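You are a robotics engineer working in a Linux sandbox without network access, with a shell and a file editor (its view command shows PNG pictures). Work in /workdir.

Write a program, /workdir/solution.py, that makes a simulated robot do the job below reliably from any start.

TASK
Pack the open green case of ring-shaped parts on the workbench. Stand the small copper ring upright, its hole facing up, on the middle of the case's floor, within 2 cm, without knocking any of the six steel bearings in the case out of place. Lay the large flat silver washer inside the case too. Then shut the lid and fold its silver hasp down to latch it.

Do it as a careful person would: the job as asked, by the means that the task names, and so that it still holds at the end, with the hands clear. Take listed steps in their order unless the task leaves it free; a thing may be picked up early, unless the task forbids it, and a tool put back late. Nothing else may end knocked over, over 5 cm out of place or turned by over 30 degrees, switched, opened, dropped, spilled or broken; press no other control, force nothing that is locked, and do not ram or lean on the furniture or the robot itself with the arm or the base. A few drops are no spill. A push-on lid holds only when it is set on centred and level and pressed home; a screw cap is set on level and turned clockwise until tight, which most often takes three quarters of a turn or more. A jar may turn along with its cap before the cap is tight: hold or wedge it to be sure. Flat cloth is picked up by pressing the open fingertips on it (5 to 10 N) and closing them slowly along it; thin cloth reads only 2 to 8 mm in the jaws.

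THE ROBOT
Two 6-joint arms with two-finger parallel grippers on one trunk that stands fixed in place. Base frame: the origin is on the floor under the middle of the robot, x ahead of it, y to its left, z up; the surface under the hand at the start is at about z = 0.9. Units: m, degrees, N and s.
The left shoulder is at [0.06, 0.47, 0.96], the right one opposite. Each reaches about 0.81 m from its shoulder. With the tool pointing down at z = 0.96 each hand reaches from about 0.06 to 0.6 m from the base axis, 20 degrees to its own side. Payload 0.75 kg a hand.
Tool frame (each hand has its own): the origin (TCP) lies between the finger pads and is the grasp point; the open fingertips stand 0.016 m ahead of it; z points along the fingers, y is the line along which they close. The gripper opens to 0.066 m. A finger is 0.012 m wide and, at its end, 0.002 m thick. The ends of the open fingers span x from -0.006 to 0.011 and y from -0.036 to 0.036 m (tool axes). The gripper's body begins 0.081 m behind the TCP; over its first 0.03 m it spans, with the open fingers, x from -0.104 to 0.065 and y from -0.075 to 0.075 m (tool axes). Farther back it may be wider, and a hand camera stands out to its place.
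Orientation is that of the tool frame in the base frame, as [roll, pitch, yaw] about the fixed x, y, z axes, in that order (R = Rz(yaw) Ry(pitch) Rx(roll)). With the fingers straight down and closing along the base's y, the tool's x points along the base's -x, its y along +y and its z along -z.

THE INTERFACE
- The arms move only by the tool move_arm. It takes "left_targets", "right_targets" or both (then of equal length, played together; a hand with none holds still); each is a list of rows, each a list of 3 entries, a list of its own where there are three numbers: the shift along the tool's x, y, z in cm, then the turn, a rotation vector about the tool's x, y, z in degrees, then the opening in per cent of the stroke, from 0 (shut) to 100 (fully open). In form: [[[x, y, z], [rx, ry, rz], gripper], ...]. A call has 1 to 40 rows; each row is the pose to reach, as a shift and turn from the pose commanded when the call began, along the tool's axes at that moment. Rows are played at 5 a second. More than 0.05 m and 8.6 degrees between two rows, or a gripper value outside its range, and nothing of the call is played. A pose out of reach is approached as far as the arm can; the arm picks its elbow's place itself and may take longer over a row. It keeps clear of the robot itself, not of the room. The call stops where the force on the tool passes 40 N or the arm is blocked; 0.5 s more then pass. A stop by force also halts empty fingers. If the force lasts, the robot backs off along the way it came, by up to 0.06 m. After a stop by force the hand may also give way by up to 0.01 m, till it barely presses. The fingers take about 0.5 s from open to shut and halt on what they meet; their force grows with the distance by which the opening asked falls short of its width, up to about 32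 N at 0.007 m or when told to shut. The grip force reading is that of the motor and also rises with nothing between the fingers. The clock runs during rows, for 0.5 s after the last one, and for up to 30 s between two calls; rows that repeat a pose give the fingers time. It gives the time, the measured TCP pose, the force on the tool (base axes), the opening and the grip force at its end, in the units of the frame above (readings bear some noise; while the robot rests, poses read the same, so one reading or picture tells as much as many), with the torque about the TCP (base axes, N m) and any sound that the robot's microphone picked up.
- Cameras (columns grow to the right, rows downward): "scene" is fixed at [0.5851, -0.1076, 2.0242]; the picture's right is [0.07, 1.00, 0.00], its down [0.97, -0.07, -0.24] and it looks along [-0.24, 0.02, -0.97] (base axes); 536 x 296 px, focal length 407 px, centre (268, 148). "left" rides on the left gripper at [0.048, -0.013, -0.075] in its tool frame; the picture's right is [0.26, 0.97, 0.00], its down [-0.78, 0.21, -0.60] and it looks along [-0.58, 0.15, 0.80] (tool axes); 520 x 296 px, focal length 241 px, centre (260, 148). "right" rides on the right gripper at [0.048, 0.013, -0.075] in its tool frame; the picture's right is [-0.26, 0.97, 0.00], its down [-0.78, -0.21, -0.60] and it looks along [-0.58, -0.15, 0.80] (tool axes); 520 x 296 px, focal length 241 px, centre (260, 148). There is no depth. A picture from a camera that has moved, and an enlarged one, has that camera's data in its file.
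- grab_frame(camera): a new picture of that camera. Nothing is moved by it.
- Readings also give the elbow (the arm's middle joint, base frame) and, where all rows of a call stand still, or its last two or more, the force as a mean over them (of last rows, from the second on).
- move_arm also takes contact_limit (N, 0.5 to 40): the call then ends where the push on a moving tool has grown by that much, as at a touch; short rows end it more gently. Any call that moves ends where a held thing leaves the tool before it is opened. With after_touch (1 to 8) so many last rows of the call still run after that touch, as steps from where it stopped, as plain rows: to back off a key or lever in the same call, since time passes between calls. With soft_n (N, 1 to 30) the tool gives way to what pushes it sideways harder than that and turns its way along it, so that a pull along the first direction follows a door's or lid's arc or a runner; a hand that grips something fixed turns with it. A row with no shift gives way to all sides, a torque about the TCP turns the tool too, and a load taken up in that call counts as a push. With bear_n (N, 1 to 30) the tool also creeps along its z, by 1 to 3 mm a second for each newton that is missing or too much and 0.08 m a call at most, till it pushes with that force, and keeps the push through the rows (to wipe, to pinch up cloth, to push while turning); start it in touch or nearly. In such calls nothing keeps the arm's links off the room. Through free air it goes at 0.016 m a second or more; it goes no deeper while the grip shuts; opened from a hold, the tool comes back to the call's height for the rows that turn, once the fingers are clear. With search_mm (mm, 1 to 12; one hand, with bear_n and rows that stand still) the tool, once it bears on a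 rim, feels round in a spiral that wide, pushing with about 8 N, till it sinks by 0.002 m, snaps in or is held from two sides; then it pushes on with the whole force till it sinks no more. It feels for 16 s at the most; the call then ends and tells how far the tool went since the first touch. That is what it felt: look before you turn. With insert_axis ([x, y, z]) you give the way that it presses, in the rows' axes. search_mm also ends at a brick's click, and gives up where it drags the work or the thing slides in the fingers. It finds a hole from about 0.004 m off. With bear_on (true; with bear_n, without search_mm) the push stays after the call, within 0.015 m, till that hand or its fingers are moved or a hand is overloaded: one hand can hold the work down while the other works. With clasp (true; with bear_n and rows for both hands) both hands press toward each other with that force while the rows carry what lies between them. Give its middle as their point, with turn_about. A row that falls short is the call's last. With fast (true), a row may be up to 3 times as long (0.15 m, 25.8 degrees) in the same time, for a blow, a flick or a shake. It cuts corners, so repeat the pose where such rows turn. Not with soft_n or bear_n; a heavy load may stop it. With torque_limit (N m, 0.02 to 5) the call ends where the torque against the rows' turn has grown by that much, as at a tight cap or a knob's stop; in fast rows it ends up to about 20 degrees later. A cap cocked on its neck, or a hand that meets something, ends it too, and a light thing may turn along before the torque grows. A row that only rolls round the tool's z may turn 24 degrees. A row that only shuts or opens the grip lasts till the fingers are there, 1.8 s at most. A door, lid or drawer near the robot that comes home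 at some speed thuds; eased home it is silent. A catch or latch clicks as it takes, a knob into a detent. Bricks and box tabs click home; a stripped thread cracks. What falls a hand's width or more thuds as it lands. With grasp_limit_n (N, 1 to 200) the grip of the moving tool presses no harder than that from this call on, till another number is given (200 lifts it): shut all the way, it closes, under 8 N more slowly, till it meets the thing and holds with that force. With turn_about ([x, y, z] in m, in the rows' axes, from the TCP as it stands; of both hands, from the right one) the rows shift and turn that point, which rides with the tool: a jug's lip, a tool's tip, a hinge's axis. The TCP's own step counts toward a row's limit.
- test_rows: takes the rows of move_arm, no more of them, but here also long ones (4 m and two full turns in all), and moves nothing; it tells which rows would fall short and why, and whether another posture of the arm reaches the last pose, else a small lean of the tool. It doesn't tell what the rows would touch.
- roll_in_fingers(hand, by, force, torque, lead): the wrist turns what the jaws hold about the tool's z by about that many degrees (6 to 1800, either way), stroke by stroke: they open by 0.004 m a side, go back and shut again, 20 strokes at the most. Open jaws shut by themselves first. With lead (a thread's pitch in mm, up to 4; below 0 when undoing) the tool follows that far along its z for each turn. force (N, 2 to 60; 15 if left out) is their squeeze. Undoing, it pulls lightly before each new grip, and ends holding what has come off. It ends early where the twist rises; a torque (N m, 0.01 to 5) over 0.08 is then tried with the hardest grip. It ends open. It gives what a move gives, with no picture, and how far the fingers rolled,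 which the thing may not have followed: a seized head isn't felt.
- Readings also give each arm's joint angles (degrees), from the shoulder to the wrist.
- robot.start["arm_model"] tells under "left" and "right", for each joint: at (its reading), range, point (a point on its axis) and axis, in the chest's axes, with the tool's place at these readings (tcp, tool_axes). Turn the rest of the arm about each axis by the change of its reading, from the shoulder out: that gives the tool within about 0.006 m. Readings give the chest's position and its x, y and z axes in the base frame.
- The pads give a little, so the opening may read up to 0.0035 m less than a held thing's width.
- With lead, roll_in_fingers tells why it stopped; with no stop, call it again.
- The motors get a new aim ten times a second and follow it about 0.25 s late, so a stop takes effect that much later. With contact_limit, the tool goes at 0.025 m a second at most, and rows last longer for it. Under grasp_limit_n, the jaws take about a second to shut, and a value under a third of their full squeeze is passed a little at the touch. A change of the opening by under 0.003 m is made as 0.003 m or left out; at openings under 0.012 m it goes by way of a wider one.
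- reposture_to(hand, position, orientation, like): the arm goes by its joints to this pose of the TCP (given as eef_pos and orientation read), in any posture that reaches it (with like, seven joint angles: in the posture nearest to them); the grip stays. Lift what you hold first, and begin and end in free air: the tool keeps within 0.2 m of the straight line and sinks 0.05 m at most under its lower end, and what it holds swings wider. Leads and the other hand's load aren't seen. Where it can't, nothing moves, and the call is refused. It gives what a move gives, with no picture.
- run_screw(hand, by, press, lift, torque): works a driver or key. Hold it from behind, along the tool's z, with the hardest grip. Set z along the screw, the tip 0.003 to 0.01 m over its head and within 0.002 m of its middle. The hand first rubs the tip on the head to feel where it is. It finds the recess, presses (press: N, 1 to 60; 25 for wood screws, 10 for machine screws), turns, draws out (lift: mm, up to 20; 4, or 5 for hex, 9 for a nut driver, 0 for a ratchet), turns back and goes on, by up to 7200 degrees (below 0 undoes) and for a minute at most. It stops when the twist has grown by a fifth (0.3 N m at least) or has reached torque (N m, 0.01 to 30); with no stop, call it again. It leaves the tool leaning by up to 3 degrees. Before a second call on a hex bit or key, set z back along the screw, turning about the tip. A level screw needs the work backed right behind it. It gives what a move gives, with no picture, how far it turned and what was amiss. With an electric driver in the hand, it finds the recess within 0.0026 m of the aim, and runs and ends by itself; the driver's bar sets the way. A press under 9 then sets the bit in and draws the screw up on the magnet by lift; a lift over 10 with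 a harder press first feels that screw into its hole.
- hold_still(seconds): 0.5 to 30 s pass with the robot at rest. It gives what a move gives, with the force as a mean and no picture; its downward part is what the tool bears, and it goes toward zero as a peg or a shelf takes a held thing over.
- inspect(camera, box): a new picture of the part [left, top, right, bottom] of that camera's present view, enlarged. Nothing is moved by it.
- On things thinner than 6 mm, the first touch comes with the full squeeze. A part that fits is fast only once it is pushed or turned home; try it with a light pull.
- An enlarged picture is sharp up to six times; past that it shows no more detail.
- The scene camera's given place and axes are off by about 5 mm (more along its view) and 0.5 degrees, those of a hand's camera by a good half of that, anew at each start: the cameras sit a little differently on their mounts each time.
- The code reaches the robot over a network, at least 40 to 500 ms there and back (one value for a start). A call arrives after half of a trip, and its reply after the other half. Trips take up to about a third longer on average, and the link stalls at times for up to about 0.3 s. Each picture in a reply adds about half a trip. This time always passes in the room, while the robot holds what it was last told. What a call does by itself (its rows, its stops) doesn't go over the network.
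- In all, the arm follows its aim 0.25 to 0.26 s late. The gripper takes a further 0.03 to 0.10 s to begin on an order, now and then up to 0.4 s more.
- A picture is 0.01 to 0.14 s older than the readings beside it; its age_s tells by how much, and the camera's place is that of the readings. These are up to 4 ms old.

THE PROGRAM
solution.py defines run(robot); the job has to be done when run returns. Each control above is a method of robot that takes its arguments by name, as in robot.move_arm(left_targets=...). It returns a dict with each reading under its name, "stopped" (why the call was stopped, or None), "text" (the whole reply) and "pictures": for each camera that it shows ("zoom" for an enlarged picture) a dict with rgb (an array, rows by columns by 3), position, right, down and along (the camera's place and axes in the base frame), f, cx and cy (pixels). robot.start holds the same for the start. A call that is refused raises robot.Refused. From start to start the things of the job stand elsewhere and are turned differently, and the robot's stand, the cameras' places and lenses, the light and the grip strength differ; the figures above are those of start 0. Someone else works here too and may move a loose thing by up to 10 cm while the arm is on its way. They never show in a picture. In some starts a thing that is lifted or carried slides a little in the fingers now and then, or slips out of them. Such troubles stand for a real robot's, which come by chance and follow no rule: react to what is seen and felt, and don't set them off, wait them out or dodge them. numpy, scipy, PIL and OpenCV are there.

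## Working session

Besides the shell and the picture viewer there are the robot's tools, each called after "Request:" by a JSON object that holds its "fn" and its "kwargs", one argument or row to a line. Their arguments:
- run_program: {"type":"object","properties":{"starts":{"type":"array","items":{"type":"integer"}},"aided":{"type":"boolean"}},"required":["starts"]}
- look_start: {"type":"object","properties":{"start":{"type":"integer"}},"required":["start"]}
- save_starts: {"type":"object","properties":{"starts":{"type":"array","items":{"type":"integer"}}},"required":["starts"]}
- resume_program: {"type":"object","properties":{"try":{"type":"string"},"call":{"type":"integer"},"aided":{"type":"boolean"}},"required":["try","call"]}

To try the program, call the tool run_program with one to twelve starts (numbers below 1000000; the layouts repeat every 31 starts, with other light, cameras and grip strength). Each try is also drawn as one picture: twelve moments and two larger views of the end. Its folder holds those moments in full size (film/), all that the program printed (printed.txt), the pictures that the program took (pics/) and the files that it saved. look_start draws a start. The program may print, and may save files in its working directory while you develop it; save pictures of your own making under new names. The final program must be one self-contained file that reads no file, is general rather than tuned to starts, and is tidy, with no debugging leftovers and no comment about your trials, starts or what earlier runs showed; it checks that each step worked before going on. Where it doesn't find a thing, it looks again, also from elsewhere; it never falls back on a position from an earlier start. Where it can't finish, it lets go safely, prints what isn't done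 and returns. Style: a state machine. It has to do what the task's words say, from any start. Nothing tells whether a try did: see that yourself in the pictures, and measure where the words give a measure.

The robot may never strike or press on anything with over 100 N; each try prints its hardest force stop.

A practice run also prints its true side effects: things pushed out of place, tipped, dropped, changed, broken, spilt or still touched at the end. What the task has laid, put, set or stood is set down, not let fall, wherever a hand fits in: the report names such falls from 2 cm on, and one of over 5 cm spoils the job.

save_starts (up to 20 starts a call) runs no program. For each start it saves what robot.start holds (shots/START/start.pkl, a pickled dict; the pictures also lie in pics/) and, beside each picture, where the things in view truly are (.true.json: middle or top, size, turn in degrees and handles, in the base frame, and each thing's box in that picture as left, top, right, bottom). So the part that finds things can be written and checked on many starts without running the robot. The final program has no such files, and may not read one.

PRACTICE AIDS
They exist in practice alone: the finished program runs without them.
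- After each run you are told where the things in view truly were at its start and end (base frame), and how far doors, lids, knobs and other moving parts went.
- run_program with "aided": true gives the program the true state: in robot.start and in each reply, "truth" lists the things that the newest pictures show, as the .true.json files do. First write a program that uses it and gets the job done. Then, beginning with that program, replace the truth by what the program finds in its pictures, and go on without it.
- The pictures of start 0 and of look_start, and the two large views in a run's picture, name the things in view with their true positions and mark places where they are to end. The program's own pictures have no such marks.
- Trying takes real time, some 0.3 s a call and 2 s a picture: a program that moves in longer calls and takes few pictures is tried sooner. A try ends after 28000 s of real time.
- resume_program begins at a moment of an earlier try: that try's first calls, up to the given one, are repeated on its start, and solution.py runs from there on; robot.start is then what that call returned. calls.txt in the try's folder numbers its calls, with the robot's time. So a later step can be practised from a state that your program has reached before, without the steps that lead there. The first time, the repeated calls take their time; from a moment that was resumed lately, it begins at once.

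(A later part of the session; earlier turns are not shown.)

Request:
{"fn": "run_program", "kwargs": {
  "starts": [412001,423117,434229,445338,456447,467551,478663,489774,501885,512996,524107,535218],
  "aided": true
}}

```text
start 412001: the program ran to its end; ended at 186 s after 111 calls; force stops 0; side effects: none; picture: runs/044_start412001/film.png
truly, at the start (base frame, m): copper ferrule middle [0.525, -0.255, 0.908], turned -145.0 degrees; bearing case top [0.45, -0.05, 0.905], turned -90.0 degrees; ball bearing middle [0.41, -0.05, 0.908], turned -87.0 degrees; ball bearing middle [0.485, -0.05, 0.908], turned -95.0 degrees; fender washer middle [0.422, 0.319, 0.901], turned 62.0 degrees; bearing case lid middle [0.57, -0.051, 1.027], turned to 110.0 degrees (shut 0.0, open 110.0); bearing case hasp middle [0.606, -0.05, 1.125], turned to 80.0 degrees (shut 0.0, open 80.0); brass knob middle [0.4, -0.38, 0.913], turned 0.0 degrees; started nail middle [0.62, -0.45, 0.975], slid to 0.0 (shut 0.0, open 0.025); bar clamp middle [0.6, 0.659, 0.912], turned 0.0 degrees; moisture meter middle [0.569, 0.368, 0.913], turned 100.0 degrees; moisture meter switch middle [0.577, 0.321, 0.93], slid to -0.0 (shut 0.0, open 0.012); bar clamp jaw middle [0.555, 0.656, 0.912], slid to -0.0 (shut 0.0, open 0.16); shelf beam middle [0.62, -0.37, 0.93], turned 90.0 degrees; bar clamp pad middle [0.547, 0.69, 0.912], slid to 0.0 (shut 0.0, open 0.024); ball bearing middle [0.41, -0.13, 0.908], turned -95.0 degrees
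truly, at the end (base frame, m): bearing case lid middle [0.452, -0.048, 0.954], turned to -0.0 degrees (shut 0.0, open 110.0); bearing case hasp middle [0.364, -0.048, 0.94], turned to -0.0 degrees (shut 0.0, open 80.0); brass knob middle [0.4, -0.38, 0.913], turned 0.0 degrees; bar clamp middle [0.6, 0.659, 0.912], turned 0.0 degrees
truly, parts that move: bearing case lid turns from 0 (shut) to 110 (open) degrees: 110 at the start, -0 to 110 on the way, -0 at the end; bearing case hasp turns from 0 (shut) to 80 (open) degrees: 80 at the start, -0 to 80 on the way, -0 at the end; started nail slides from 0 (shut) to 25 (open) mm: 0 at the start, 0 to 0 on the way, 0 at the end; moisture meter switch slides from 0 (shut) to 12 (open) mm: -0 at the start, -0 to -0 on the way, -0 at the end; bar clamp jaw slides from 0 (shut) to 160 (open) mm: -0 at the start, -0 to -0 on the way, -0 at the end; bar clamp pad slides from 0 (shut) to 24 (open) mm: 0 at the start, 0 to 0 on the way, 0 at the end; cordless driver chuck turns from 0 (shut) to 360 (open) degrees: -0 at the start, -0 to -0 on the way, -0 at the end; centre top bench drawer slides from 0 (shut) to 380 (open) mm: 0 at the start, 0 to 0 on the way, 0 at the end
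Done: the ring and the washer are in the case, the lid is shut and the hasp is latched.

start 423117: the program ran to its end; ended at 205 s after 127 calls; force stops 0; side effects: none; picture: runs/044_start423117/film.png
truly, at the start (base frame, m): copper ferrule middle [0.39, -0.113, 0.908], turned -94.0 degrees; bearing case top [0.45, 0.1, 0.905], turned -90.0 degrees; ball bearing middle [0.41, 0.1, 0.908], turned -87.0 degrees; ball bearing middle [0.485, 0.1, 0.908], turned -95.0 degrees; fender washer middle [0.427, 0.359, 0.901], turned 134.0 degrees; bearing case lid middle [0.57, 0.099, 1.027], turned to 110.0 degrees (shut 0.0, open 110.0); bearing case hasp middle [0.606, 0.1, 1.125], turned to 80.0 degrees (shut 0.0, open 80.0); brass knob middle [0.4, -0.23, 0.913], turned 0.0 degrees; moisture meter switch middle [0.577, 0.471, 0.93], slid to -0.0 (shut 0.0, open 0.012); cordless driver chuck middle [0.63, 0.326, 1.094], turned to -0.0 degrees (shut 0.0, open 360.0); moisture meter middle [0.569, 0.518, 0.913], turned 100.0 degrees; ball bearing middle [0.41, 0.18, 0.908], turned -93.0 degrees; walnut serving board middle [0.63, -0.51, 0.91], turned 90.0 degrees; ball bearing middle [0.485, 0.18, 0.908], turned -95.0 degrees; cordless driver trigger middle [0.684, 0.316, 1.051], slid to -0.0 (shut 0.0, open 0.008); cordless driver direction switch middle [0.691, 0.319, 1.07], slid to 0.0 (shut 0.0, open 0.008)
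truly, at the end (base frame, m): bearing case lid middle [0.452, 0.102, 0.954], turned to -0.0 degrees (shut 0.0, open 110.0); bearing case hasp middle [0.364, 0.103, 0.94], turned to -0.0 degrees (shut 0.0, open 80.0); brass knob middle [0.4, -0.23, 0.913], turned 0.0 degrees; moisture meter switch middle [0.577, 0.471, 0.93], slid to -0.0 (shut 0.0, open 0.012); moisture meter middle [0.569, 0.518, 0.913], turned 100.0 degrees; cordless driver chuck middle [0.63, 0.326, 1.094], turned to -0.0 degrees (shut 0.0, open 360.0)
truly, parts that move: bearing case lid turns from 0 (shut) to 110 (open) degrees: 110 at the start, -0 to 110 on the way, -0 at the end; bearing case hasp turns from 0 (shut) to 80 (open) degrees: 80 at the start, -0 to 80 on the way, -0 at the end; moisture meter switch slides from 0 (shut) to 12 (open) mm: -0 at the start, -0 to -0 on the way, -0 at the end; cordless driver chuck turns from 0 (shut) to 360 (open) degrees: -0 at the start, -0 to -0 on the way, -0 at the end; cordless driver trigger slides from 0 (shut) to 8 (open) mm: -0 at the start, -0 to -0 on the way, -0 at the end; cordless driver direction switch slides from 0 (shut) to 8 (open) mm: 0 at the start, 0 to 0 on the way, 0 at the end; centre top bench drawer slides from 0 (shut) to 380 (open) mm: 0 at the start, 0 to 0 on the way, 0 at the end; centre middle bench drawer slides from 0 (shut) to 380 (open) mm: 0 at the start, 0 to 0 on the way, 0 at the end
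Done: the ring and the washer are in the case, the lid is shut and the hasp is latched.

start 434229: the program ran to its end; ended at 233 s after 110 calls; force stops 0; side effects: none; picture: runs/044_start434229/film.png
truly, at the start (base frame, m): copper ferrule middle [0.343, -0.137, 0.908], turned 129.0 degrees; bearing case top [0.45, 0.05, 0.905], turned -90.0 degrees; ball bearing middle [0.41, 0.05, 0.908], turned -87.0 degrees; ball bearing middle [0.485, 0.05, 0.908], turned -95.0 degrees; fender washer middle [0.562, 0.309, 0.901], turned 20.0 degrees; bearing case lid middle [0.57, 0.049, 1.027], turned to 110.0 degrees (shut 0.0, open 110.0); bearing case hasp middle [0.606, 0.05, 1.125], turned to 80.0 degrees (shut 0.0, open 80.0); brass knob middle [0.4, -0.28, 0.913], turned 0.0 degrees; moisture meter switch middle [0.577, 0.421, 0.93], slid to -0.0 (shut 0.0, open 0.012); moisture meter middle [0.569, 0.468, 0.913], turned 100.0 degrees; started nail middle [0.62, -0.35, 0.975], slid to 0.0 (shut 0.0, open 0.025); cordless driver chuck middle [0.63, 0.276, 1.094], turned to -0.0 degrees (shut 0.0, open 360.0); walnut serving board middle [0.63, -0.56, 0.91], turned 90.0 degrees; bar clamp middle [0.6, 0.759, 0.912], turned 0.0 degrees; ball bearing middle [0.41, 0.13, 0.908], turned -93.0 degrees; shelf beam middle [0.62, -0.27, 0.93], turned 90.0 degrees
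truly, at the end (base frame, m): bearing case lid middle [0.451, 0.052, 0.954], turned to -0.0 degrees (shut 0.0, open 110.0); bearing case hasp middle [0.362, 0.052, 0.94], turned to 0.0 degrees (shut 0.0, open 80.0); brass knob middle [0.4, -0.28, 0.913], turned 0.0 degrees; moisture meter switch middle [0.577, 0.421, 0.93], slid to -0.0 (shut 0.0, open 0.012); moisture meter middle [0.569, 0.468, 0.913], turned 100.0 degrees
truly, parts that move: bearing case lid turns from 0 (shut) to 110 (open) degrees: 110 at the start, -0 to 110 on the way, -0 at the end; bearing case hasp turns from 0 (shut) to 80 (open) degrees: 80 at the start, -0 to 80 on the way, 0 at the end; moisture meter switch slides from 0 (shut) to 12 (open) mm: -0 at the start, -0 to -0 on the way, -0 at the end; started nail slides from 0 (shut) to 25 (open) mm: 0 at the start, 0 to 0 on the way, 0 at the end; cordless driver chuck turns from 0 (shut) to 360 (open) degrees: -0 at the start, -0 to -0 on the way, -0 at the end; centre top bench drawer slides from 0 (shut) to 380 (open) mm: 0 at the start, 0 to 0 on the way, 0 at the end; centre middle bench drawer slides from 0 (shut) to 380 (open) mm: 0 at the start, 0 to 0 on the way, 0 at the end; old nail slides from 0 (shut) to 25 (open) mm: 16 at the start, 16 to 16 on the way, 16 at the end
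Done: the ring and the washer are in the case, the lid is shut and the hasp is latched.

start 445338: the program ran to its end; ended at 195 s after 127 calls; force stops 0; side effects: none; picture: runs/044_start445338/film.png
truly, at the start (base frame, m): bearing case top [0.45, 0.1, 0.905], turned -90.0 degrees; ball bearing middle [0.41, 0.1, 0.908], turned -87.0 degrees; ball bearing middle [0.485, 0.1, 0.908], turned -95.0 degrees; fender washer middle [0.314, 0.378, 0.901], turned 103.0 degrees; bearing case lid middle [0.57, 0.099, 1.027], turned to 110.0 degrees (shut 0.0, open 110.0); bearing case hasp middle [0.606, 0.1, 1.125], turned to 80.0 degrees (shut 0.0, open 80.0); brass knob middle [0.4, -0.23, 0.913], turned 0.0 degrees; moisture meter switch middle [0.577, 0.471, 0.93], slid to -0.0 (shut 0.0, open 0.012); cordless driver chuck middle [0.63, 0.326, 1.094], turned to -0.0 degrees (shut 0.0, open 360.0); moisture meter middle [0.569, 0.518, 0.913], turned 100.0 degrees; ball bearing middle [0.41, 0.18, 0.908], turned -93.0 degrees; started nail middle [0.62, -0.3, 0.975], slid to 0.0 (shut 0.0, open 0.025); walnut serving board middle [0.63, -0.51, 0.91], turned 90.0 degrees; ball bearing middle [0.485, 0.18, 0.908], turned -95.0 degrees; cordless driver trigger middle [0.684, 0.316, 1.051], slid to -0.0 (shut 0.0, open 0.008); north top bench drawer middle [0.479, 0.595, 0.77], slid to 0.0 (shut 0.0, open 0.38)
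truly, at the end (base frame, m): bearing case lid middle [0.451, 0.104, 0.954], turned to -0.0 degrees (shut 0.0, open 110.0); bearing case hasp middle [0.363, 0.104, 0.94], turned to -0.0 degrees (shut 0.0, open 80.0); brass knob middle [0.4, -0.23, 0.913], turned 0.0 degrees; moisture meter switch middle [0.577, 0.471, 0.93], slid to -0.0 (shut 0.0, open 0.012); moisture meter middle [0.569, 0.518, 0.913], turned 100.0 degrees; cordless driver chuck middle [0.63, 0.326, 1.094], turned to -0.0 degrees (shut 0.0, open 360.0)
truly, parts that move: bearing case lid turns from 0 (shut) to 110 (open) degrees: 110 at the start, -0 to 110 on the way, -0 at the end; bearing case hasp turns from 0 (shut) to 80 (open) degrees: 80 at the start, -0 to 80 on the way, -0 at the end; moisture meter switch slides from 0 (shut) to 12 (open) mm: -0 at the start, -0 to -0 on the way, -0 at the end; cordless driver chuck turns from 0 (shut) to 360 (open) degrees: -0 at the start, -0 to -0 on the way, -0 at the end; started nail slides from 0 (shut) to 25 (open) mm: 0 at the start, 0 to 0 on the way, 0 at the end; cordless driver trigger slides from 0 (shut) to 8 (open) mm: -0 at the start, -0 to -0 on the way, -0 at the end; north top bench drawer slides from 0 (shut) to 380 (open) mm: 0 at the start, 0 to 0 on the way, 0 at the end; centre top bench drawer slides from 0 (shut) to 380 (open) mm: 0 at the start, 0 to 0 on the way, 0 at the end
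Done: the ring and the washer are in the case, the lid is shut and the hasp is latched.

start 456447: the program ran to its end; ended at 227 s after 123 calls; force stops 0; side effects: none; picture: runs/044_start456447/film.png
truly, at the start (base frame, m): bearing case top [0.45, 0.1, 0.905], turned -90.0 degrees; ball bearing middle [0.41, 0.1, 0.908], turned -87.0 degrees; ball bearing middle [0.485, 0.1, 0.908], turned -95.0 degrees; fender washer middle [0.373, 0.439, 0.901], turned 110.0 degrees; bearing case lid middle [0.57, 0.099, 1.027], turned to 110.0 degrees (shut 0.0, open 110.0); bearing case hasp middle [0.606, 0.1, 1.125], turned to 80.0 degrees (shut 0.0, open 80.0); brass knob middle [0.4, -0.23, 0.913], turned 0.0 degrees; moisture meter switch middle [0.577, 0.471, 0.93], slid to -0.0 (shut 0.0, open 0.012); cordless driver chuck middle [0.63, 0.326, 1.094], turned to -0.0 degrees (shut 0.0, open 360.0); moisture meter middle [0.569, 0.518, 0.913], turned 100.0 degrees; ball bearing middle [0.41, 0.18, 0.908], turned -93.0 degrees; walnut serving board middle [0.63, -0.51, 0.91], turned 90.0 degrees; ball bearing middle [0.485, 0.18, 0.908], turned -95.0 degrees; cordless driver trigger middle [0.684, 0.316, 1.051], slid to -0.0 (shut 0.0, open 0.008); cordless driver direction switch middle [0.691, 0.319, 1.07], slid to 0.0 (shut 0.0, open 0.008); north top bench drawer middle [0.479, 0.595, 0.77], slid to 0.0 (shut 0.0, open 0.38)
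truly, at the end (base frame, m): bearing case lid middle [0.451, 0.1, 0.954], turned to -0.0 degrees (shut 0.0, open 110.0); bearing case hasp middle [0.362, 0.101, 0.94], turned to -0.0 degrees (shut 0.0, open 80.0); brass knob middle [0.4, -0.23, 0.913], turned 0.0 degrees; moisture meter middle [0.569, 0.518, 0.913], turned 100.0 degrees; cordless driver chuck middle [0.63, 0.326, 1.094], turned to -0.0 degrees (shut 0.0, open 360.0)
truly, parts that move: bearing case lid turns from 0 (shut) to 110 (open) degrees: 110 at the start, -0 to 110 on the way, -0 at the end; bearing case hasp turns from 0 (shut) to 80 (open) degrees: 80 at the start, -0 to 80 on the way, -0 at the end; moisture meter switch slides from 0 (shut) to 12 (open) mm: -0 at the start, -0 to -0 on the way, -0 at the end; cordless driver chuck turns from 0 (shut) to 360 (open) degrees: -0 at the start, -0 to -0 on the way, -0 at the end; cordless driver trigger slides from 0 (shut) to 8 (open) mm: -0 at the start, -0 to -0 on the way, -0 at the end; cordless driver direction switch slides from 0 (shut) to 8 (open) mm: 0 at the start, 0 to 0 on the way, 0 at the end; north top bench drawer slides from 0 (shut) to 380 (open) mm: 0 at the start, 0 to 0 on the way, 0 at the end; centre top bench drawer slides from 0 (shut) to 380 (open) mm: 0 at the start, 0 to 0 on the way, 0 at the end
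Done: the ring and the washer are in the case, the lid is shut and the hasp is latched.

start 467551: the program ran to its end; ended at 236 s after 120 calls; force stops 0; side effects: none; picture: runs/044_start467551/film.png
truly, at the start (base frame, m): copper ferrule middle [0.343, -0.239, 0.908], turned 24.0 degrees; bearing case top [0.45, 0.05, 0.905], turned -90.0 degrees; ball bearing middle [0.41, 0.05, 0.908], turned -87.0 degrees; ball bearing middle [0.485, 0.05, 0.908], turned -95.0 degrees; fender washer middle [0.32, 0.357, 0.901], turned 2.0 degrees; bearing case lid middle [0.57, 0.049, 1.027], turned to 110.0 degrees (shut 0.0, open 110.0); bearing case hasp middle [0.606, 0.05, 1.125], turned to 80.0 degrees (shut 0.0, open 80.0); brass knob middle [0.4, -0.28, 0.913], turned 0.0 degrees; moisture meter switch middle [0.577, 0.421, 0.93], slid to -0.0 (shut 0.0, open 0.012); moisture meter middle [0.569, 0.468, 0.913], turned 100.0 degrees; started nail middle [0.62, -0.35, 0.975], slid to 0.0 (shut 0.0, open 0.025); cordless driver chuck middle [0.63, 0.276, 1.094], turned to -0.0 degrees (shut 0.0, open 360.0); walnut serving board middle [0.63, -0.56, 0.91], turned 90.0 degrees; bar clamp middle [0.6, 0.759, 0.912], turned 0.0 degrees; north top bench drawer middle [0.479, 0.545, 0.77], slid to 0.0 (shut 0.0, open 0.38); ball bearing middle [0.41, 0.13, 0.908], turned -93.0 degrees
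truly, at the end (base frame, m): bearing case lid middle [0.45, 0.052, 0.954], turned to -0.0 degrees (shut 0.0, open 110.0); bearing case hasp middle [0.361, 0.052, 0.94], turned to -0.0 degrees (shut 0.0, open 80.0); brass knob middle [0.4, -0.28, 0.913], turned 0.0 degrees; moisture meter switch middle [0.577, 0.421, 0.93], slid to -0.0 (shut 0.0, open 0.012); moisture meter middle [0.569, 0.468, 0.913], turned 100.0 degrees
truly, parts that move: bearing case lid turns from 0 (shut) to 110 (open) degrees: 110 at the start, -0 to 110 on the way, -0 at the end; bearing case hasp turns from 0 (shut) to 80 (open) degrees: 80 at the start, -0 to 80 on the way, -0 at the end; moisture meter switch slides from 0 (shut) to 12 (open) mm: -0 at the start, -0 to -0 on the way, -0 at the end; started nail slides from 0 (shut) to 25 (open) mm: 0 at the start, 0 to 0 on the way, 0 at the end; cordless driver chuck turns from 0 (shut) to 360 (open) degrees: -0 at the start, -0 to -0 on the way, -0 at the end; north top bench drawer slides from 0 (shut) to 380 (open) mm: 0 at the start, 0 to 0 on the way, 0 at the end; old nail slides from 0 (shut) to 25 (open) mm: 16 at the start, 16 to 16 on the way, 16 at the end; centre top bench drawer slides from 0 (shut) to 380 (open) mm: 0 at the start, 0 to 0 on the way, 0 at the end
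Done: the ring and the washer are in the case, the lid is shut and the hasp is latched.

start 478663: the program ran to its end; ended at 198 s after 124 calls; force stops 0; side effects: none; picture: runs/044_start478663/film.png
truly, at the start (base frame, m): copper ferrule middle [0.441, -0.244, 0.908], turned 173.0 degrees; bearing case top [0.45, 0.1, 0.905], turned -90.0 degrees; ball bearing middle [0.41, 0.1, 0.908], turned -87.0 degrees; ball bearing middle [0.485, 0.1, 0.908], turned -95.0 degrees; fender washer middle [0.314, 0.378, 0.901], turned 103.0 degrees; bearing case lid middle [0.57, 0.099, 1.027], turned to 110.0 degrees (shut 0.0, open 110.0); bearing case hasp middle [0.606, 0.1, 1.125], turned to 80.0 degrees (shut 0.0, open 80.0); brass knob middle [0.4, -0.23, 0.913], turned 0.0 degrees; moisture meter switch middle [0.577, 0.471, 0.93], slid to -0.0 (shut 0.0, open 0.012); cordless driver chuck middle [0.63, 0.326, 1.094], turned to -0.0 degrees (shut 0.0, open 360.0); moisture meter middle [0.569, 0.518, 0.913], turned 100.0 degrees; ball bearing middle [0.41, 0.18, 0.908], turned -93.0 degrees; walnut serving board middle [0.63, -0.51, 0.91], turned 90.0 degrees; ball bearing middle [0.485, 0.18, 0.908], turned -95.0 degrees; cordless driver trigger middle [0.684, 0.316, 1.051], slid to -0.0 (shut 0.0, open 0.008); cordless driver direction switch middle [0.691, 0.319, 1.07], slid to 0.0 (shut 0.0, open 0.008)
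truly, at the end (base frame, m): bearing case lid middle [0.452, 0.102, 0.954], turned to -0.0 degrees (shut 0.0, open 110.0); bearing case hasp middle [0.363, 0.102, 0.94], turned to -0.0 degrees (shut 0.0, open 80.0); brass knob middle [0.4, -0.23, 0.913], turned 0.0 degrees; moisture meter switch middle [0.577, 0.471, 0.93], slid to -0.0 (shut 0.0, open 0.012); moisture meter middle [0.569, 0.518, 0.913], turned 100.0 degrees; cordless driver chuck middle [0.63, 0.326, 1.094], turned to -0.0 degrees (shut 0.0, open 360.0)
truly, parts that move: bearing case lid turns from 0 (shut) to 110 (open) degrees: 110 at the start, -0 to 110 on the way, -0 at the end; bearing case hasp turns from 0 (shut) to 80 (open) degrees: 80 at the start, -0 to 80 on the way, -0 at the end; moisture meter switch slides from 0 (shut) to 12 (open) mm: -0 at the start, -0 to -0 on the way, -0 at the end; cordless driver chuck turns from 0 (shut) to 360 (open) degrees: -0 at the start, -0 to -0 on the way, -0 at the end; cordless driver trigger slides from 0 (shut) to 8 (open) mm: -0 at the start, -0 to -0 on the way, -0 at the end; cordless driver direction switch slides from 0 (shut) to 8 (open) mm: 0 at the start, 0 to 0 on the way, 0 at the end; centre top bench drawer slides from 0 (shut) to 380 (open) mm: 0 at the start, 0 to 0 on the way, 0 at the end; started nail slides from 0 (shut) to 25 (open) mm: 0 at the start, 0 to 0 on the way, 0 at the end
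Done: the ring and the washer are in the case, the lid is shut and the hasp is latched.

start 489774: the program ran to its end; ended at 190 s after 124 calls; force stops 0; side effects: none; picture: runs/044_start489774/film.png
truly, at the start (base frame, m): copper ferrule middle [0.545, -0.212, 0.908], turned -100.0 degrees; bearing case top [0.45, 0.05, 0.905], turned -90.0 degrees; ball bearing middle [0.41, 0.05, 0.908], turned -87.0 degrees; ball bearing middle [0.485, 0.05, 0.908], turned -95.0 degrees; fender washer middle [0.31, 0.265, 0.901], turned -68.0 degrees; bearing case lid middle [0.57, 0.049, 1.027], turned to 110.0 degrees (shut 0.0, open 110.0); bearing case hasp middle [0.606, 0.05, 1.125], turned to 80.0 degrees (shut 0.0, open 80.0); brass knob middle [0.4, -0.28, 0.913], turned 0.0 degrees; moisture meter switch middle [0.577, 0.421, 0.93], slid to -0.0 (shut 0.0, open 0.012); moisture meter middle [0.569, 0.468, 0.913], turned 100.0 degrees; cordless driver chuck middle [0.63, 0.276, 1.094], turned to -0.0 degrees (shut 0.0, open 360.0); walnut serving board middle [0.63, -0.56, 0.91], turned 90.0 degrees; bar clamp middle [0.6, 0.759, 0.912], turned 0.0 degrees; ball bearing middle [0.41, 0.13, 0.908], turned -93.0 degrees; shelf beam middle [0.62, -0.27, 0.93], turned 90.0 degrees; cordless driver direction switch middle [0.691, 0.269, 1.07], slid to 0.0 (shut 0.0, open 0.008)
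truly, at the end (base frame, m): bearing case lid middle [0.452, 0.052, 0.954], turned to -0.0 degrees (shut 0.0, open 110.0); bearing case hasp middle [0.364, 0.053, 0.94], turned to -0.0 degrees (shut 0.0, open 80.0); brass knob middle [0.4, -0.28, 0.913], turned 0.0 degrees
truly, parts that move: bearing case lid turns from 0 (shut) to 110 (open) degrees: 110 at the start, -0 to 110 on the way, -0 at the end; bearing case hasp turns from 0 (shut) to 80 (open) degrees: 80 at the start, -0 to 80 on the way, -0 at the end; moisture meter switch slides from 0 (shut) to 12 (open) mm: -0 at the start, -0 to -0 on the way, -0 at the end; cordless driver chuck turns from 0 (shut) to 360 (open) degrees: -0 at the start, -0 to -0 on the way, -0 at the end; cordless driver direction switch slides from 0 (shut) to 8 (open) mm: 0 at the start, 0 to 0 on the way, 0 at the end; started nail slides from 0 (shut) to 25 (open) mm: 0 at the start, 0 to 0 on the way, 0 at the end; old nail slides from 0 (shut) to 25 (open) mm: 16 at the start, 16 to 16 on the way, 16 at the end
Done: the ring and the washer are in the case, the lid is shut and the hasp is latched.

start 501885: the program ran to its end; ended at 177 s after 106 calls; force stops 0; side effects: none; picture: runs/044_start501885/film.png
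truly, at the start (base frame, m): bearing case top [0.45, 0.05, 0.905], turned -90.0 degrees; ball bearing middle [0.41, 0.05, 0.908], turned -87.0 degrees; ball bearing middle [0.485, 0.05, 0.908], turned -95.0 degrees; fender washer middle [0.42, 0.312, 0.901], turned -30.0 degrees; bearing case lid middle [0.57, 0.049, 1.027], turned to 110.0 degrees (shut 0.0, open 110.0); bearing case hasp middle [0.606, 0.05, 1.125], turned to 80.0 degrees (shut 0.0, open 80.0); brass knob middle [0.4, -0.28, 0.913], turned 0.0 degrees; moisture meter switch middle [0.577, 0.421, 0.93], slid to -0.0 (shut 0.0, open 0.012); moisture meter middle [0.569, 0.468, 0.913], turned 100.0 degrees; cordless driver chuck middle [0.63, 0.276, 1.094], turned to -0.0 degrees (shut 0.0, open 360.0); started nail middle [0.62, -0.35, 0.975], slid to 0.0 (shut 0.0, open 0.025); walnut serving board middle [0.63, -0.56, 0.91], turned 90.0 degrees; bar clamp middle [0.6, 0.759, 0.912], turned 0.0 degrees; north top bench drawer middle [0.479, 0.545, 0.77], slid to 0.0 (shut 0.0, open 0.38); ball bearing middle [0.41, 0.13, 0.908], turned -93.0 degrees; shelf beam middle [0.62, -0.27, 0.93], turned 90.0 degrees
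truly, at the end (base frame, m): bearing case lid middle [0.451, 0.052, 0.954], turned to -0.0 degrees (shut 0.0, open 110.0); bearing case hasp middle [0.363, 0.052, 0.94], turned to -0.0 degrees (shut 0.0, open 80.0); brass knob middle [0.4, -0.28, 0.913], turned 0.0 degrees; moisture meter switch middle [0.577, 0.421, 0.93], slid to -0.0 (shut 0.0, open 0.012); moisture meter middle [0.569, 0.468, 0.913], turned 100.0 degrees
truly, parts that move: bearing case lid turns from 0 (shut) to 110 (open) degrees: 110 at the start, -0 to 110 on the way, -0 at the end; bearing case hasp turns from 0 (shut) to 80 (open) degrees: 80 at the start, -0 to 80 on the way, -0 at the end; moisture meter switch slides from 0 (shut) to 12 (open) mm: -0 at the start, -0 to -0 on the way, -0 at the end; cordless driver chuck turns from 0 (shut) to 360 (open) degrees: -0 at the start, -0 to -0 on the way, -0 at the end; started nail slides from 0 (shut) to 25 (open) mm: 0 at the start, 0 to 0 on the way, 0 at the end; north top bench drawer slides from 0 (shut) to 380 (open) mm: 0 at the start, 0 to 0 on the way, 0 at the end; old nail slides from 0 (shut) to 25 (open) mm: 16 at the start, 16 to 16 on the way, 16 at the end
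Done: the ring and the washer are in the case, the lid is shut and the hasp is latched.

start 512996: the program ran to its end; ended at 195 s after 132 calls; force stops 0; side effects: none; picture: runs/044_start512996/film.png
truly, at the start (base frame, m): copper ferrule middle [0.387, -0.206, 0.908], turned -23.0 degrees; bearing case top [0.45, 0.05, 0.905], turned -90.0 degrees; ball bearing middle [0.41, 0.05, 0.908], turned -87.0 degrees; ball bearing middle [0.485, 0.05, 0.908], turned -95.0 degrees; fender washer middle [0.351, 0.29, 0.901], turned 83.0 degrees; bearing case lid middle [0.57, 0.049, 1.027], turned to 110.0 degrees (shut 0.0, open 110.0); bearing case hasp middle [0.606, 0.05, 1.125], turned to 80.0 degrees (shut 0.0, open 80.0); brass knob middle [0.4, -0.28, 0.913], turned 0.0 degrees; moisture meter switch middle [0.577, 0.421, 0.93], slid to -0.0 (shut 0.0, open 0.012); moisture meter middle [0.569, 0.468, 0.913], turned 100.0 degrees; started nail middle [0.62, -0.35, 0.975], slid to 0.0 (shut 0.0, open 0.025); cordless driver chuck middle [0.63, 0.276, 1.094], turned to -0.0 degrees (shut 0.0, open 360.0); walnut serving board middle [0.63, -0.56, 0.91], turned 90.0 degrees; bar clamp middle [0.6, 0.759, 0.912], turned 0.0 degrees; ball bearing middle [0.41, 0.13, 0.908], turned -93.0 degrees; shelf beam middle [0.62, -0.27, 0.93], turned 90.0 degrees
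truly, at the end (base frame, m): bearing case lid middle [0.448, 0.019, 0.954], turned to -0.0 degrees (shut 0.0, open 110.0); bearing case hasp middle [0.36, 0.017, 0.94], turned to 0.5 degrees (shut 0.0, open 80.0); brass knob middle [0.4, -0.28, 0.913], turned 0.0 degrees; moisture meter switch middle [0.577, 0.421, 0.93], slid to -0.0 (shut 0.0, open 0.012); moisture meter middle [0.569, 0.468, 0.913], turned 100.0 degrees
truly, parts that move: bearing case lid turns from 0 (shut) to 110 (open) degrees: 110 at the start, -0 to 110 on the way, -0 at the end; bearing case hasp turns from 0 (shut) to 80 (open) degrees: 80 at the start, -0 to 80 on the way, 0.5 at the end; moisture meter switch slides from 0 (shut) to 12 (open) mm: -0 at the start, -0 to -0 on the way, -0 at the end; started nail slides from 0 (shut) to 25 (open) mm: 0 at the start, 0 to 0 on the way, 0 at the end; cordless driver chuck turns from 0 (shut) to 360 (open) degrees: -0 at the start, -0 to -0 on the way, -0 at the end; old nail slides from 0 (shut) to 25 (open) mm: 16 at the start, 16 to 16 on the way, 16 at the end; centre top bench drawer slides from 0 (shut) to 380 (open) mm: 0 at the start, 0 to 0 on the way, 0 at the end
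The washer slipped out of the fingers.
Done: the ring and the washer are in the case, the lid is shut and the hasp is latched.

start 524107: the program ran to its end; ended at 202 s after 108 calls; force stops 0; side effects: none; picture: runs/044_start524107/film.png
truly, at the start (base frame, m): bearing case top [0.45, 0.05, 0.905], turned -90.0 degrees; ball bearing middle [0.41, 0.05, 0.908], turned -87.0 degrees; ball bearing middle [0.485, 0.05, 0.908], turned -95.0 degrees; fender washer middle [0.383, 0.297, 0.901], turned -163.0 degrees; bearing case lid middle [0.57, 0.049, 1.027], turned to 110.0 degrees (shut 0.0, open 110.0); bearing case hasp middle [0.606, 0.05, 1.125], turned to 80.0 degrees (shut 0.0, open 80.0); brass knob middle [0.4, -0.28, 0.913], turned 0.0 degrees; moisture meter switch middle [0.577, 0.421, 0.93], slid to -0.0 (shut 0.0, open 0.012); moisture meter middle [0.569, 0.468, 0.913], turned 100.0 degrees; started nail middle [0.62, -0.35, 0.975], slid to 0.0 (shut 0.0, open 0.025); cordless driver chuck middle [0.63, 0.276, 1.094], turned to -0.0 degrees (shut 0.0, open 360.0); walnut serving board middle [0.63, -0.56, 0.91], turned 90.0 degrees; bar clamp middle [0.6, 0.759, 0.912], turned 0.0 degrees; north top bench drawer middle [0.479, 0.545, 0.77], slid to 0.0 (shut 0.0, open 0.38); ball bearing middle [0.41, 0.13, 0.908], turned -93.0 degrees; shelf beam middle [0.62, -0.27, 0.93], turned 90.0 degrees
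truly, at the end (base frame, m): bearing case lid middle [0.451, 0.052, 0.954], turned to -0.0 degrees (shut 0.0, open 110.0); bearing case hasp middle [0.363, 0.053, 0.94], turned to 0.0 degrees (shut 0.0, open 80.0); brass knob middle [0.4, -0.28, 0.913], turned 0.0 degrees; moisture meter middle [0.569, 0.468, 0.913], turned 100.0 degrees
truly, parts that move: bearing case lid turns from 0 (shut) to 110 (open) degrees: 110 at the start, -0 to 110 on the way, -0 at the end; bearing case hasp turns from 0 (shut) to 80 (open) degrees: 80 at the start, -0 to 80 on the way, 0 at the end; moisture meter switch slides from 0 (shut) to 12 (open) mm: -0 at the start, -0 to -0 on the way, -0 at the end; started nail slides from 0 (shut) to 25 (open) mm: 0 at the start, 0 to 0 on the way, 0 at the end; cordless driver chuck turns from 0 (shut) to 360 (open) degrees: -0 at the start, -0 to -0 on the way, -0 at the end; north top bench drawer slides from 0 (shut) to 380 (open) mm: 0 at the start, 0 to 0 on the way, 0 at the end; centre top bench drawer slides from 0 (shut) to 380 (open) mm: 0 at the start, 0 to 0 on the way, 0 at the end; old nail slides from 0 (shut) to 25 (open) mm: 16 at the start, 16 to 16 on the way, 16 at the end
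Done: the ring and the washer are in the case, the lid is shut and the hasp is latched.

start 535218: the program ran to its end; ended at 243 s after 151 calls; force stops 0; side effects: none; picture: runs/044_start535218/film.png
truly, at the start (base frame, m): bearing case top [0.45, 0.1, 0.905], turned -90.0 degrees; ball bearing middle [0.41, 0.1, 0.908], turned -87.0 degrees; ball bearing middle [0.485, 0.1, 0.908], turned -95.0 degrees; fender washer middle [0.373, 0.439, 0.901], turned 110.0 degrees; bearing case lid middle [0.57, 0.099, 1.027], turned to 110.0 degrees (shut 0.0, open 110.0); bearing case hasp middle [0.606, 0.1, 1.125], turned to 80.0 degrees (shut 0.0, open 80.0); brass knob middle [0.4, -0.23, 0.913], turned 0.0 degrees; moisture meter switch middle [0.577, 0.471, 0.93], slid to -0.0 (shut 0.0, open 0.012); cordless driver chuck middle [0.63, 0.326, 1.094], turned to -0.0 degrees (shut 0.0, open 360.0); moisture meter middle [0.569, 0.518, 0.913], turned 100.0 degrees; ball bearing middle [0.41, 0.18, 0.908], turned -93.0 degrees; walnut serving board middle [0.63, -0.51, 0.91], turned 90.0 degrees; ball bearing middle [0.485, 0.18, 0.908], turned -95.0 degrees; cordless driver trigger middle [0.684, 0.316, 1.051], slid to -0.0 (shut 0.0, open 0.008); cordless driver direction switch middle [0.691, 0.319, 1.07], slid to 0.0 (shut 0.0, open 0.008); south top bench drawer middle [0.479, -0.385, 0.77], slid to -0.0 (shut 0.0, open 0.38)
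truly, at the end (base frame, m): bearing case lid middle [0.452, 0.102, 0.954], turned to -0.0 degrees (shut 0.0, open 110.0); bearing case hasp middle [0.364, 0.103, 0.94], turned to -0.0 degrees (shut 0.0, open 80.0); brass knob middle [0.4, -0.23, 0.913], turned 0.0 degrees; moisture meter switch middle [0.577, 0.471, 0.93], slid to -0.0 (shut 0.0, open 0.012); moisture meter middle [0.569, 0.518, 0.913], turned 100.0 degrees
truly, parts that move: bearing case lid turns from 0 (shut) to 110 (open) degrees: 110 at the start, -0 to 110 on the way, -0 at the end; bearing case hasp turns from 0 (shut) to 80 (open) degrees: 80 at the start, -0 to 80 on the way, -0 at the end; moisture meter switch slides from 0 (shut) to 12 (open) mm: -0 at the start, -0 to -0 on the way, -0 at the end; cordless driver chuck turns from 0 (shut) to 360 (open) degrees: -0 at the start, -0 to -0 on the way, -0 at the end; cordless driver trigger slides from 0 (shut) to 8 (open) mm: -0 at the start, -0 to -0 on the way, -0 at the end; cordless driver direction switch slides from 0 (shut) to 8 (open) mm: 0 at the start, 0 to 0 on the way, 0 at the end; south top bench drawer slides from 0 (shut) to 380 (open) mm: -0 at the start, -0 to -0 on the way, -0 at the end; centre top bench drawer slides from 0 (shut) to 380 (open) mm: 0 at the start, 0 to 0 on the way, 0 at the end
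The washer slipped out of the fingers.
Done: the ring and the washer are in the case, the lid is shut and the hasp is latched.
```

```bash
cd /workdir && python sm.py 044; grep -n "truth.*bearing case \[\|truth.*bearing case (\|take \|carry\|set_down\| plan \|place_\|shut_lid\|latch\|hold_lid\|fold_hasp\|find_case\|moved\|  !" runs/044_start512996/trace.txt | cut -c1-190 | head -70
```

```text
044_start412001 t186 plans 2 slip 0 miss 0 stops 0 nolook 0 moved 0 lid 1 strokes 3 R 3,-1 z913 t0 W -2,44 z906 t0 bear 1 case [3. 2. 0.] hasp -0.0 | ok
044_start423117 t204 plans 3 slip 0 miss 0 stops 0 nolook 2 moved 0 lid 1 strokes 2 R 4,-1 z913 t0 W 0,48 z906 t0 bear 1 case [3. 3. 0.] hasp -0.0 | ok
044_start434229 t233 plans 2 slip 0 miss 0 stops 0 nolook 0 moved 0 lid 1 strokes 2 R 3,0 z913 t0 W -4,49 z906 t0 bear 1 case [1. 2. 0.] hasp 0.0 | ok
044_start445338 t195 plans 3 slip 0 miss 0 stops 0 nolook 0 moved 0 lid 1 strokes 2 R 3,0 z913 t0 W 0,48 z906 t0 bear 2 case [2. 5. 1.] hasp -0.0 | ok
044_start456447 t227 plans 3 slip 0 miss 0 stops 0 nolook 0 moved 0 lid 1 strokes 2 R 4,1 z913 t0 W -3,51 z906 t0 bear 1 case [2. 1. 0.] hasp -0.0 | ok
044_start467551 t235 plans 3 slip 0 miss 1 stops 0 nolook 0 moved 0 lid 1 strokes 2 R 2,-2 z913 t0 W -2,47 z906 t0 bear 1 case [1. 3. 0.] hasp -0.0 | ok
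044_start478663 t198 plans 3 slip 0 miss 0 stops 0 nolook 0 moved 0 lid 1 strokes 2 R 1,0 z913 t0 W 0,49 z906 t0 bear 1 case [2. 2. 0.] hasp -0.0 | ok
044_start489774 t190 plans 3 slip 0 miss 1 stops 0 nolook 1 moved 0 lid 1 strokes 2 R 1,2 z913 t0 W 1,43 z906 t0 bear 1 case [3. 3. 0.] hasp -0.0 | ok
044_start501885 t177 plans 2 slip 0 miss 0 stops 0 nolook 0 moved 0 lid 1 strokes 2 R 3,4 z913 t0 W 3,52 z906 t0 bear 1 case [2. 2. 0.] hasp -0.0 | ok
044_start512996 t195 plans 3 slip 1 miss 0 stops 0 nolook 0 moved 0 lid 1 strokes 2 R 1,0 z913 t0 W 0,43 z906 t0 bear 1 case [ -1. -31.   2.] hasp 0.5 | The washer slipped out of the fingers.
ok
044_start524107 t202 plans 2 slip 0 miss 0 stops 0 nolook 0 moved 0 lid 1 strokes 2 R 7,-1 z913 t0 W 0,48 z906 t0 bear 1 case [2. 2. 0.] hasp 0.0 | ok
044_start535218 t243 plans 4 slip 1 miss 0 stops 0 nolook 1 moved 0 lid 1 strokes 2 R 5,2 z913 t0 W -2,48 z906 t0 bear 1 case [3. 3. 0.] hasp -0.0 | The washer slipped out of the fingers.
ok
7:10 t3 find_case Case([456.4  58.4] 0.2 109.0)
8:11 t3 find_case Case([456.   58.4] 0.3 109.2)
25:   = truth 14 bearing case ([450, 50, 924], '', 0)
33:20 t22 survey place_ring
34:21 t22 find_case Case([456.   58.4] 0.2 109.2)
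36:22 t22 plan Plan(4.5 right [30 35] [75 35] [456.4 -81.6 456.   58.4 905. ] lifts [18 18 21 21 21 21 24 33 54 60 60 60])
46:29 t33 take True
51:32 t38 case_has_moved False
56:34 t42 carry True
63:37 t47 set_down True
66:39 t54 place_ring place_ring
67:40 t54 find_case Case([456.   58.4] 0.2 109.2)
69:41 t54 place_ring place_washer
70:42 t54 find_case Case([456.   58.4] 0.2 109.2)
72:43 t54 plan Plan(0.7 left [330  10] [270  10] [455.6 206.4 453.9 106.4 905. ] lifts [18 18 21 21 57 57 57 57 57])
85:52 t66 take True
89:   ! 54 ['stopped in row 6 (left hand): the held thing left the tool; the commanded pose is now the measured one']
91:54 t70 carry False
93:56 t74 place_washer place_washer
94:57 t74 find_case Case([456.   58.4] 0.2 109.2)
104:66 t74 plan Plan(0.7 left [315  10] [270  10] [455.4 206.4 453.8 106.4 905. ] lifts [18 18 21 21 57 57 57 57 57])
117:75 t90 take True
122:78 t95 case_has_moved False
126:80 t98 carry True
133:83 t103 set_down True
136:85 t109 place_washer place_washer
137:86 t109 find_case Case([455.9  58.4] 0.2 109.2)
139:88 t109 find_case Case([456.   58.4] 0.2 109.2)
143:90 t109 place_washer shut_lid
144:91 t109 find_case Case([455.9  58.4] 0.2 109.2)
151:96 t118 case_has_moved False
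162:   = truth 102 bearing case ([447, 16, 924], '', 0)
163:   ! 102 ['heard: click']
167:104 t140 shut_lid shut_lid
168:105 t140 find_case Case([453.   24.9] 2.0 96.7)
173:107 t140 shut_lid latch
174:108 t140 find_case Case([452.7  25.3] 1.9 0.0)
176:110 t145 case_has_moved False
179:   = truth 111 bearing case ([448, 18, 924], '', 0)
183:112 t149 hold_lid True
185:   = truth 113 bearing case ([448, 19, 924], '', 0)
193:   = truth 117 bearing case ([449, 19, 924], '', 0)
196:118 t163 stroke_hasp fold_hasp True 7.0 Case([453.   25.3] 1.9 0.0)
208:126 t179 stroke_hasp fold_hasp True 10.0 Case([453.   25.3] 1.9 0.0)
215:132 t195 latch None
```

```bash
cd /workdir && sed -n 144,168p runs/044_start512996/trace.txt | cut -c1-220; echo; grep -n "place_washer shut_lid" -A24 runs/044_start524107/trace.txt | cut -c1-220 | tail -19; python - <<'P'
import pickle,numpy as np
log=pickle.load(open('runs/044_start512996/log.pkl','rb'))
for i in range(95,106):
    n,k,r=log[i]
    print(i,n,r.get('t'),r.get('right_eef_pos'),r.get('right_contact_force'),r.get('right_opening'),r.get('right_grasp_force'),[ (t['name'],t.get('centre'),t.get('now')) for t in r.get('truth',[]) if 'case' in t['name']])
P
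cat runs/044_start512996/calls.txt | sed -n 95,106p | cut -c1-150; ls runs/044_start512996/film
```

```text
91 t109 find_case Case([455.9  58.4] 0.2 109.2)
91 t109 lid_is_shut False
92 t109 sightings washer [Part([454.8 100.4 905. ] None 25.53)]
93 t109 sightings ring [Part([457.   57.3 905. ] None 0.99)]
93 t109 parts_in_place 2
94 t117 move r True to [ 520.  -156.2 1094.4] err [ 1.8 -0.8 -6.9] 0.6 F [-13.6  -5.5  -0.3] open 65.5
95 t118 move r True to [ 579.9 -125.9 1074.4] err [ 0.9 -0.9 -7.8] 0.7 F [-19.4  -6.6   0.5] open 65.5
96 t118 case_has_moved False
97 t118 sightings washer [Part([454.8 100.4 905. ] None 25.92)]
98 t118 sightings ring [Part([457.5  57.8 905. ] None 1.01)]
98 t118 parts_in_place 2
99 t120 move r True to [ 592.7  -59.3 1069.7] err [  3.4  -1.2 -10.1] 0.7 F [-20.9 -10.    0.8] open 65.5
   = truth 100 bearing case lid 22
   = truth 101 bearing case lid 6
101 t131 move r True to [419.4 -62.6 986.7] err [ 2.8 -0.6 -6.7] 0.7 F [17.1  9.2 -3.6] open 41.5
   = truth 102 copper ferrule ([448, 16, 913], '', 0)
   = truth 102 fender washer ([445, 59, 906], '', 0)
   = truth 102 bearing case lid 0
   = truth 102 bearing case ([447, 16, 924], '', 0)
   ! 102 ['heard: click']
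102 t134 move r True to [ 422.5 -113.1  984. ] err [ 3.4 -0.4 -5.8] 0.6 F [14.6 10.2 -5.2] open 41.5
103 t136 move r True to [ 422.6 -143.1 1040. ] err [ 2.7 -0.8 -7.6] 0.6 F [ -0.8   2.6 -10.1] open 41.5
104 t140 move r True to [ 210.  -470.1 1160.1] err [ 1.5  1.9 -3.7] 0.6 F [ 3.2  2.5 -9.4] open 41.5
104 t140 shut_lid shut_lid
105 t140 find_case Case([453.   24.9] 2.0 96.7)

114-68 t112 move r True to [ 509.6 -150.8 1095.5] err [ 2.4 -0.2 -3.5] 0.7 F [-15.2  -7.1  -2.2] open 65.7
115-69 t113 move r True to [ 569.7 -120.9 1075.5] err [ 2.2  0.6 -5.5] 0.6 F [-17.9  -7.1  -1.1] open 65.7
116-70 t113 case_has_moved False
117-71 t115 move r True to [ 569.7 -120.9 1075.5] err [ 0.3  0.1 -1. ] 0.3 F [20.8  6.4 -2. ] open 65.7
118-72 t115 sightings washer [Part([447.1 109.2 905. ] None 14.04)]
119-73 t115 sightings ring [Part([453.8  59.7 905. ] None 1.05)]
120-73 t115 parts_in_place 2
121-74 t118 move r True to [ 582.3  -54.2 1071.1] err [ 1.6 -1.5 -3.2] 0.6 F [-20.3 -11.5  -1.5] open 65.7
122-   = truth 75 bearing case lid 34
123-   = truth 76 bearing case lid 9
124-76 t129 move r True to [412.7 -56.6 986.7] err [ 2.1 -0.6 -0.4] 0.5 F [15.3  9.  -1.6] open 41.8
125-   = truth 77 bearing case lid 0
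126-   ! 77 ['heard: click']
127-77 t132 move r True to [ 414.7 -107.1  990.3] err [ 3.2 -0.3  1.7] 0.6 F [12.2  9.5 -4. ] open 41.8
128-78 t134 move r True to [ 414.7 -137.1 1046.3] err [ 1.1 -0.4  1.2] 0.4 F [-1.5  2.5 -8.9] open 41.8
129-79 t138 move r True to [ 209.9 -470.2 1160. ] err [ 0.7  2.  -0.6] 0.5 F [ 0.6  2.2 -8.9] open 41.8
130-79 t138 shut_lid shut_lid
131-80 t138 find_case Case([449.5  64.7] 0.1 81.1)
132-81 t138 sightings ring []
95 move_arm 118.0 [0.5759, -0.1372, 1.0689] [-19.4, -6.6, 0.5] 0.0655 0.1 [('bearing case', None, None), ('bearing case lid', [0.57, 0.049, 1.027], 110.0), ('bearing case hasp', [0.606, 0.05, 1.125], 80.0), ('bearing case', [0.45, 0.05, 0.924], None)]
96 inspect None None None None None [('bearing case', None, None), ('bearing case lid', [0.57, 0.049, 1.027], 110.0), ('bearing case hasp', [0.606, 0.05, 1.125], 80.0), ('bearing case', [0.45, 0.05, 0.924], None)]
97 inspect None None None None None [('bearing case', None, None), ('bearing case lid', [0.57, 0.049, 1.027], 110.0), ('bearing case hasp', [0.606, 0.05, 1.125], 80.0), ('bearing case', [0.45, 0.05, 0.924], None)]
98 inspect None None None None None [('bearing case', None, None), ('bearing case lid', [0.57, 0.049, 1.027], 110.0), ('bearing case hasp', [0.606, 0.05, 1.125], 80.0), ('bearing case', [0.45, 0.05, 0.924], None)]
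99 move_arm 120.3 [0.5911, -0.0709, 1.0616] [-20.9, -10.0, 0.8] 0.0655 0.1 [('bearing case', None, None), ('bearing case lid', [0.57, 0.049, 1.027], 110.0), ('bearing case hasp', [0.606, 0.05, 1.125], 80.0), ('bearing case', [0.45, 0.05, 0.924], None)]
100 move_arm 129.0 [0.4327, -0.071, 1.0137] [17.0, 8.0, -3.6] 0.0418 0.4 [('bearing case', None, None), ('bearing case lid', [0.457, 0.049, 0.986], 21.9), ('bearing case hasp', [0.361, 0.05, 1.026], 80.0), ('bearing case', [0.45, 0.05, 0.924], None)]
101 move_arm 131.4 [0.4178, -0.0711, 0.9812] [17.1, 9.2, -3.6] 0.0415 0.2 [('bearing case', None, None), ('bearing case lid', [0.45, 0.049, 0.963], 5.6), ('bearing case hasp', [0.346, 0.05, 0.974], 80.0), ('bearing case', [0.45, 0.05, 0.924], None)]
102 move_arm 134.4 [0.4215, -0.1214, 0.9796] [14.6, 10.2, -5.2] 0.0415 0.2 [('bearing case', None, None), ('bearing case lid', [0.446, 0.016, 0.954], -0.0), ('bearing case hasp', [0.341, 0.013, 0.955], 79.9), ('bearing case', [0.447, 0.016, 0.924], None)]
103 move_arm 135.8 [0.4202, -0.1521, 1.0336] [-0.8, 2.6, -10.1] 0.0415 0.0 [('bearing case', None, None), ('bearing case lid', [0.446, 0.016, 0.954], -0.0), ('bearing case hasp', [0.341, 0.013, 0.955], 79.9), ('bearing case', [0.447, 0.016, 0.924], None)]
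104 move_arm 139.6 [0.2038, -0.4751, 1.1558] [3.2, 2.5, -9.4] 0.0415 0.1 [('bearing case', None, None), ('bearing case lid', [0.446, 0.016, 0.954], -0.0), ('bearing case hasp', [0.341, 0.013, 0.955], 79.9)]
105 inspect None None None None None [('bearing case', None, None), ('bearing case lid', [0.446, 0.016, 0.954], -0.0), ('bearing case hasp', [0.341, 0.013, 0.955], 79.9)]
95 118.0 s move_arm
96 118.1 s inspect
97 118.3 s inspect
98 118.4 s inspect
99 120.3 s move_arm
100 129.0 s move_arm
101 131.4 s move_arm
102 134.4 s move_arm
103 135.8 s move_arm
104 139.6 s move_arm
105 139.7 s inspect
106 139.9 s inspect
00_0s.png
01_18s.png
02_32s.png
03_49s.png
04_60s.png
05_75s.png
06_89s.png
07_109s.png
08_129s.png
09_153s.png
10_172s.png
11_195s.png
```

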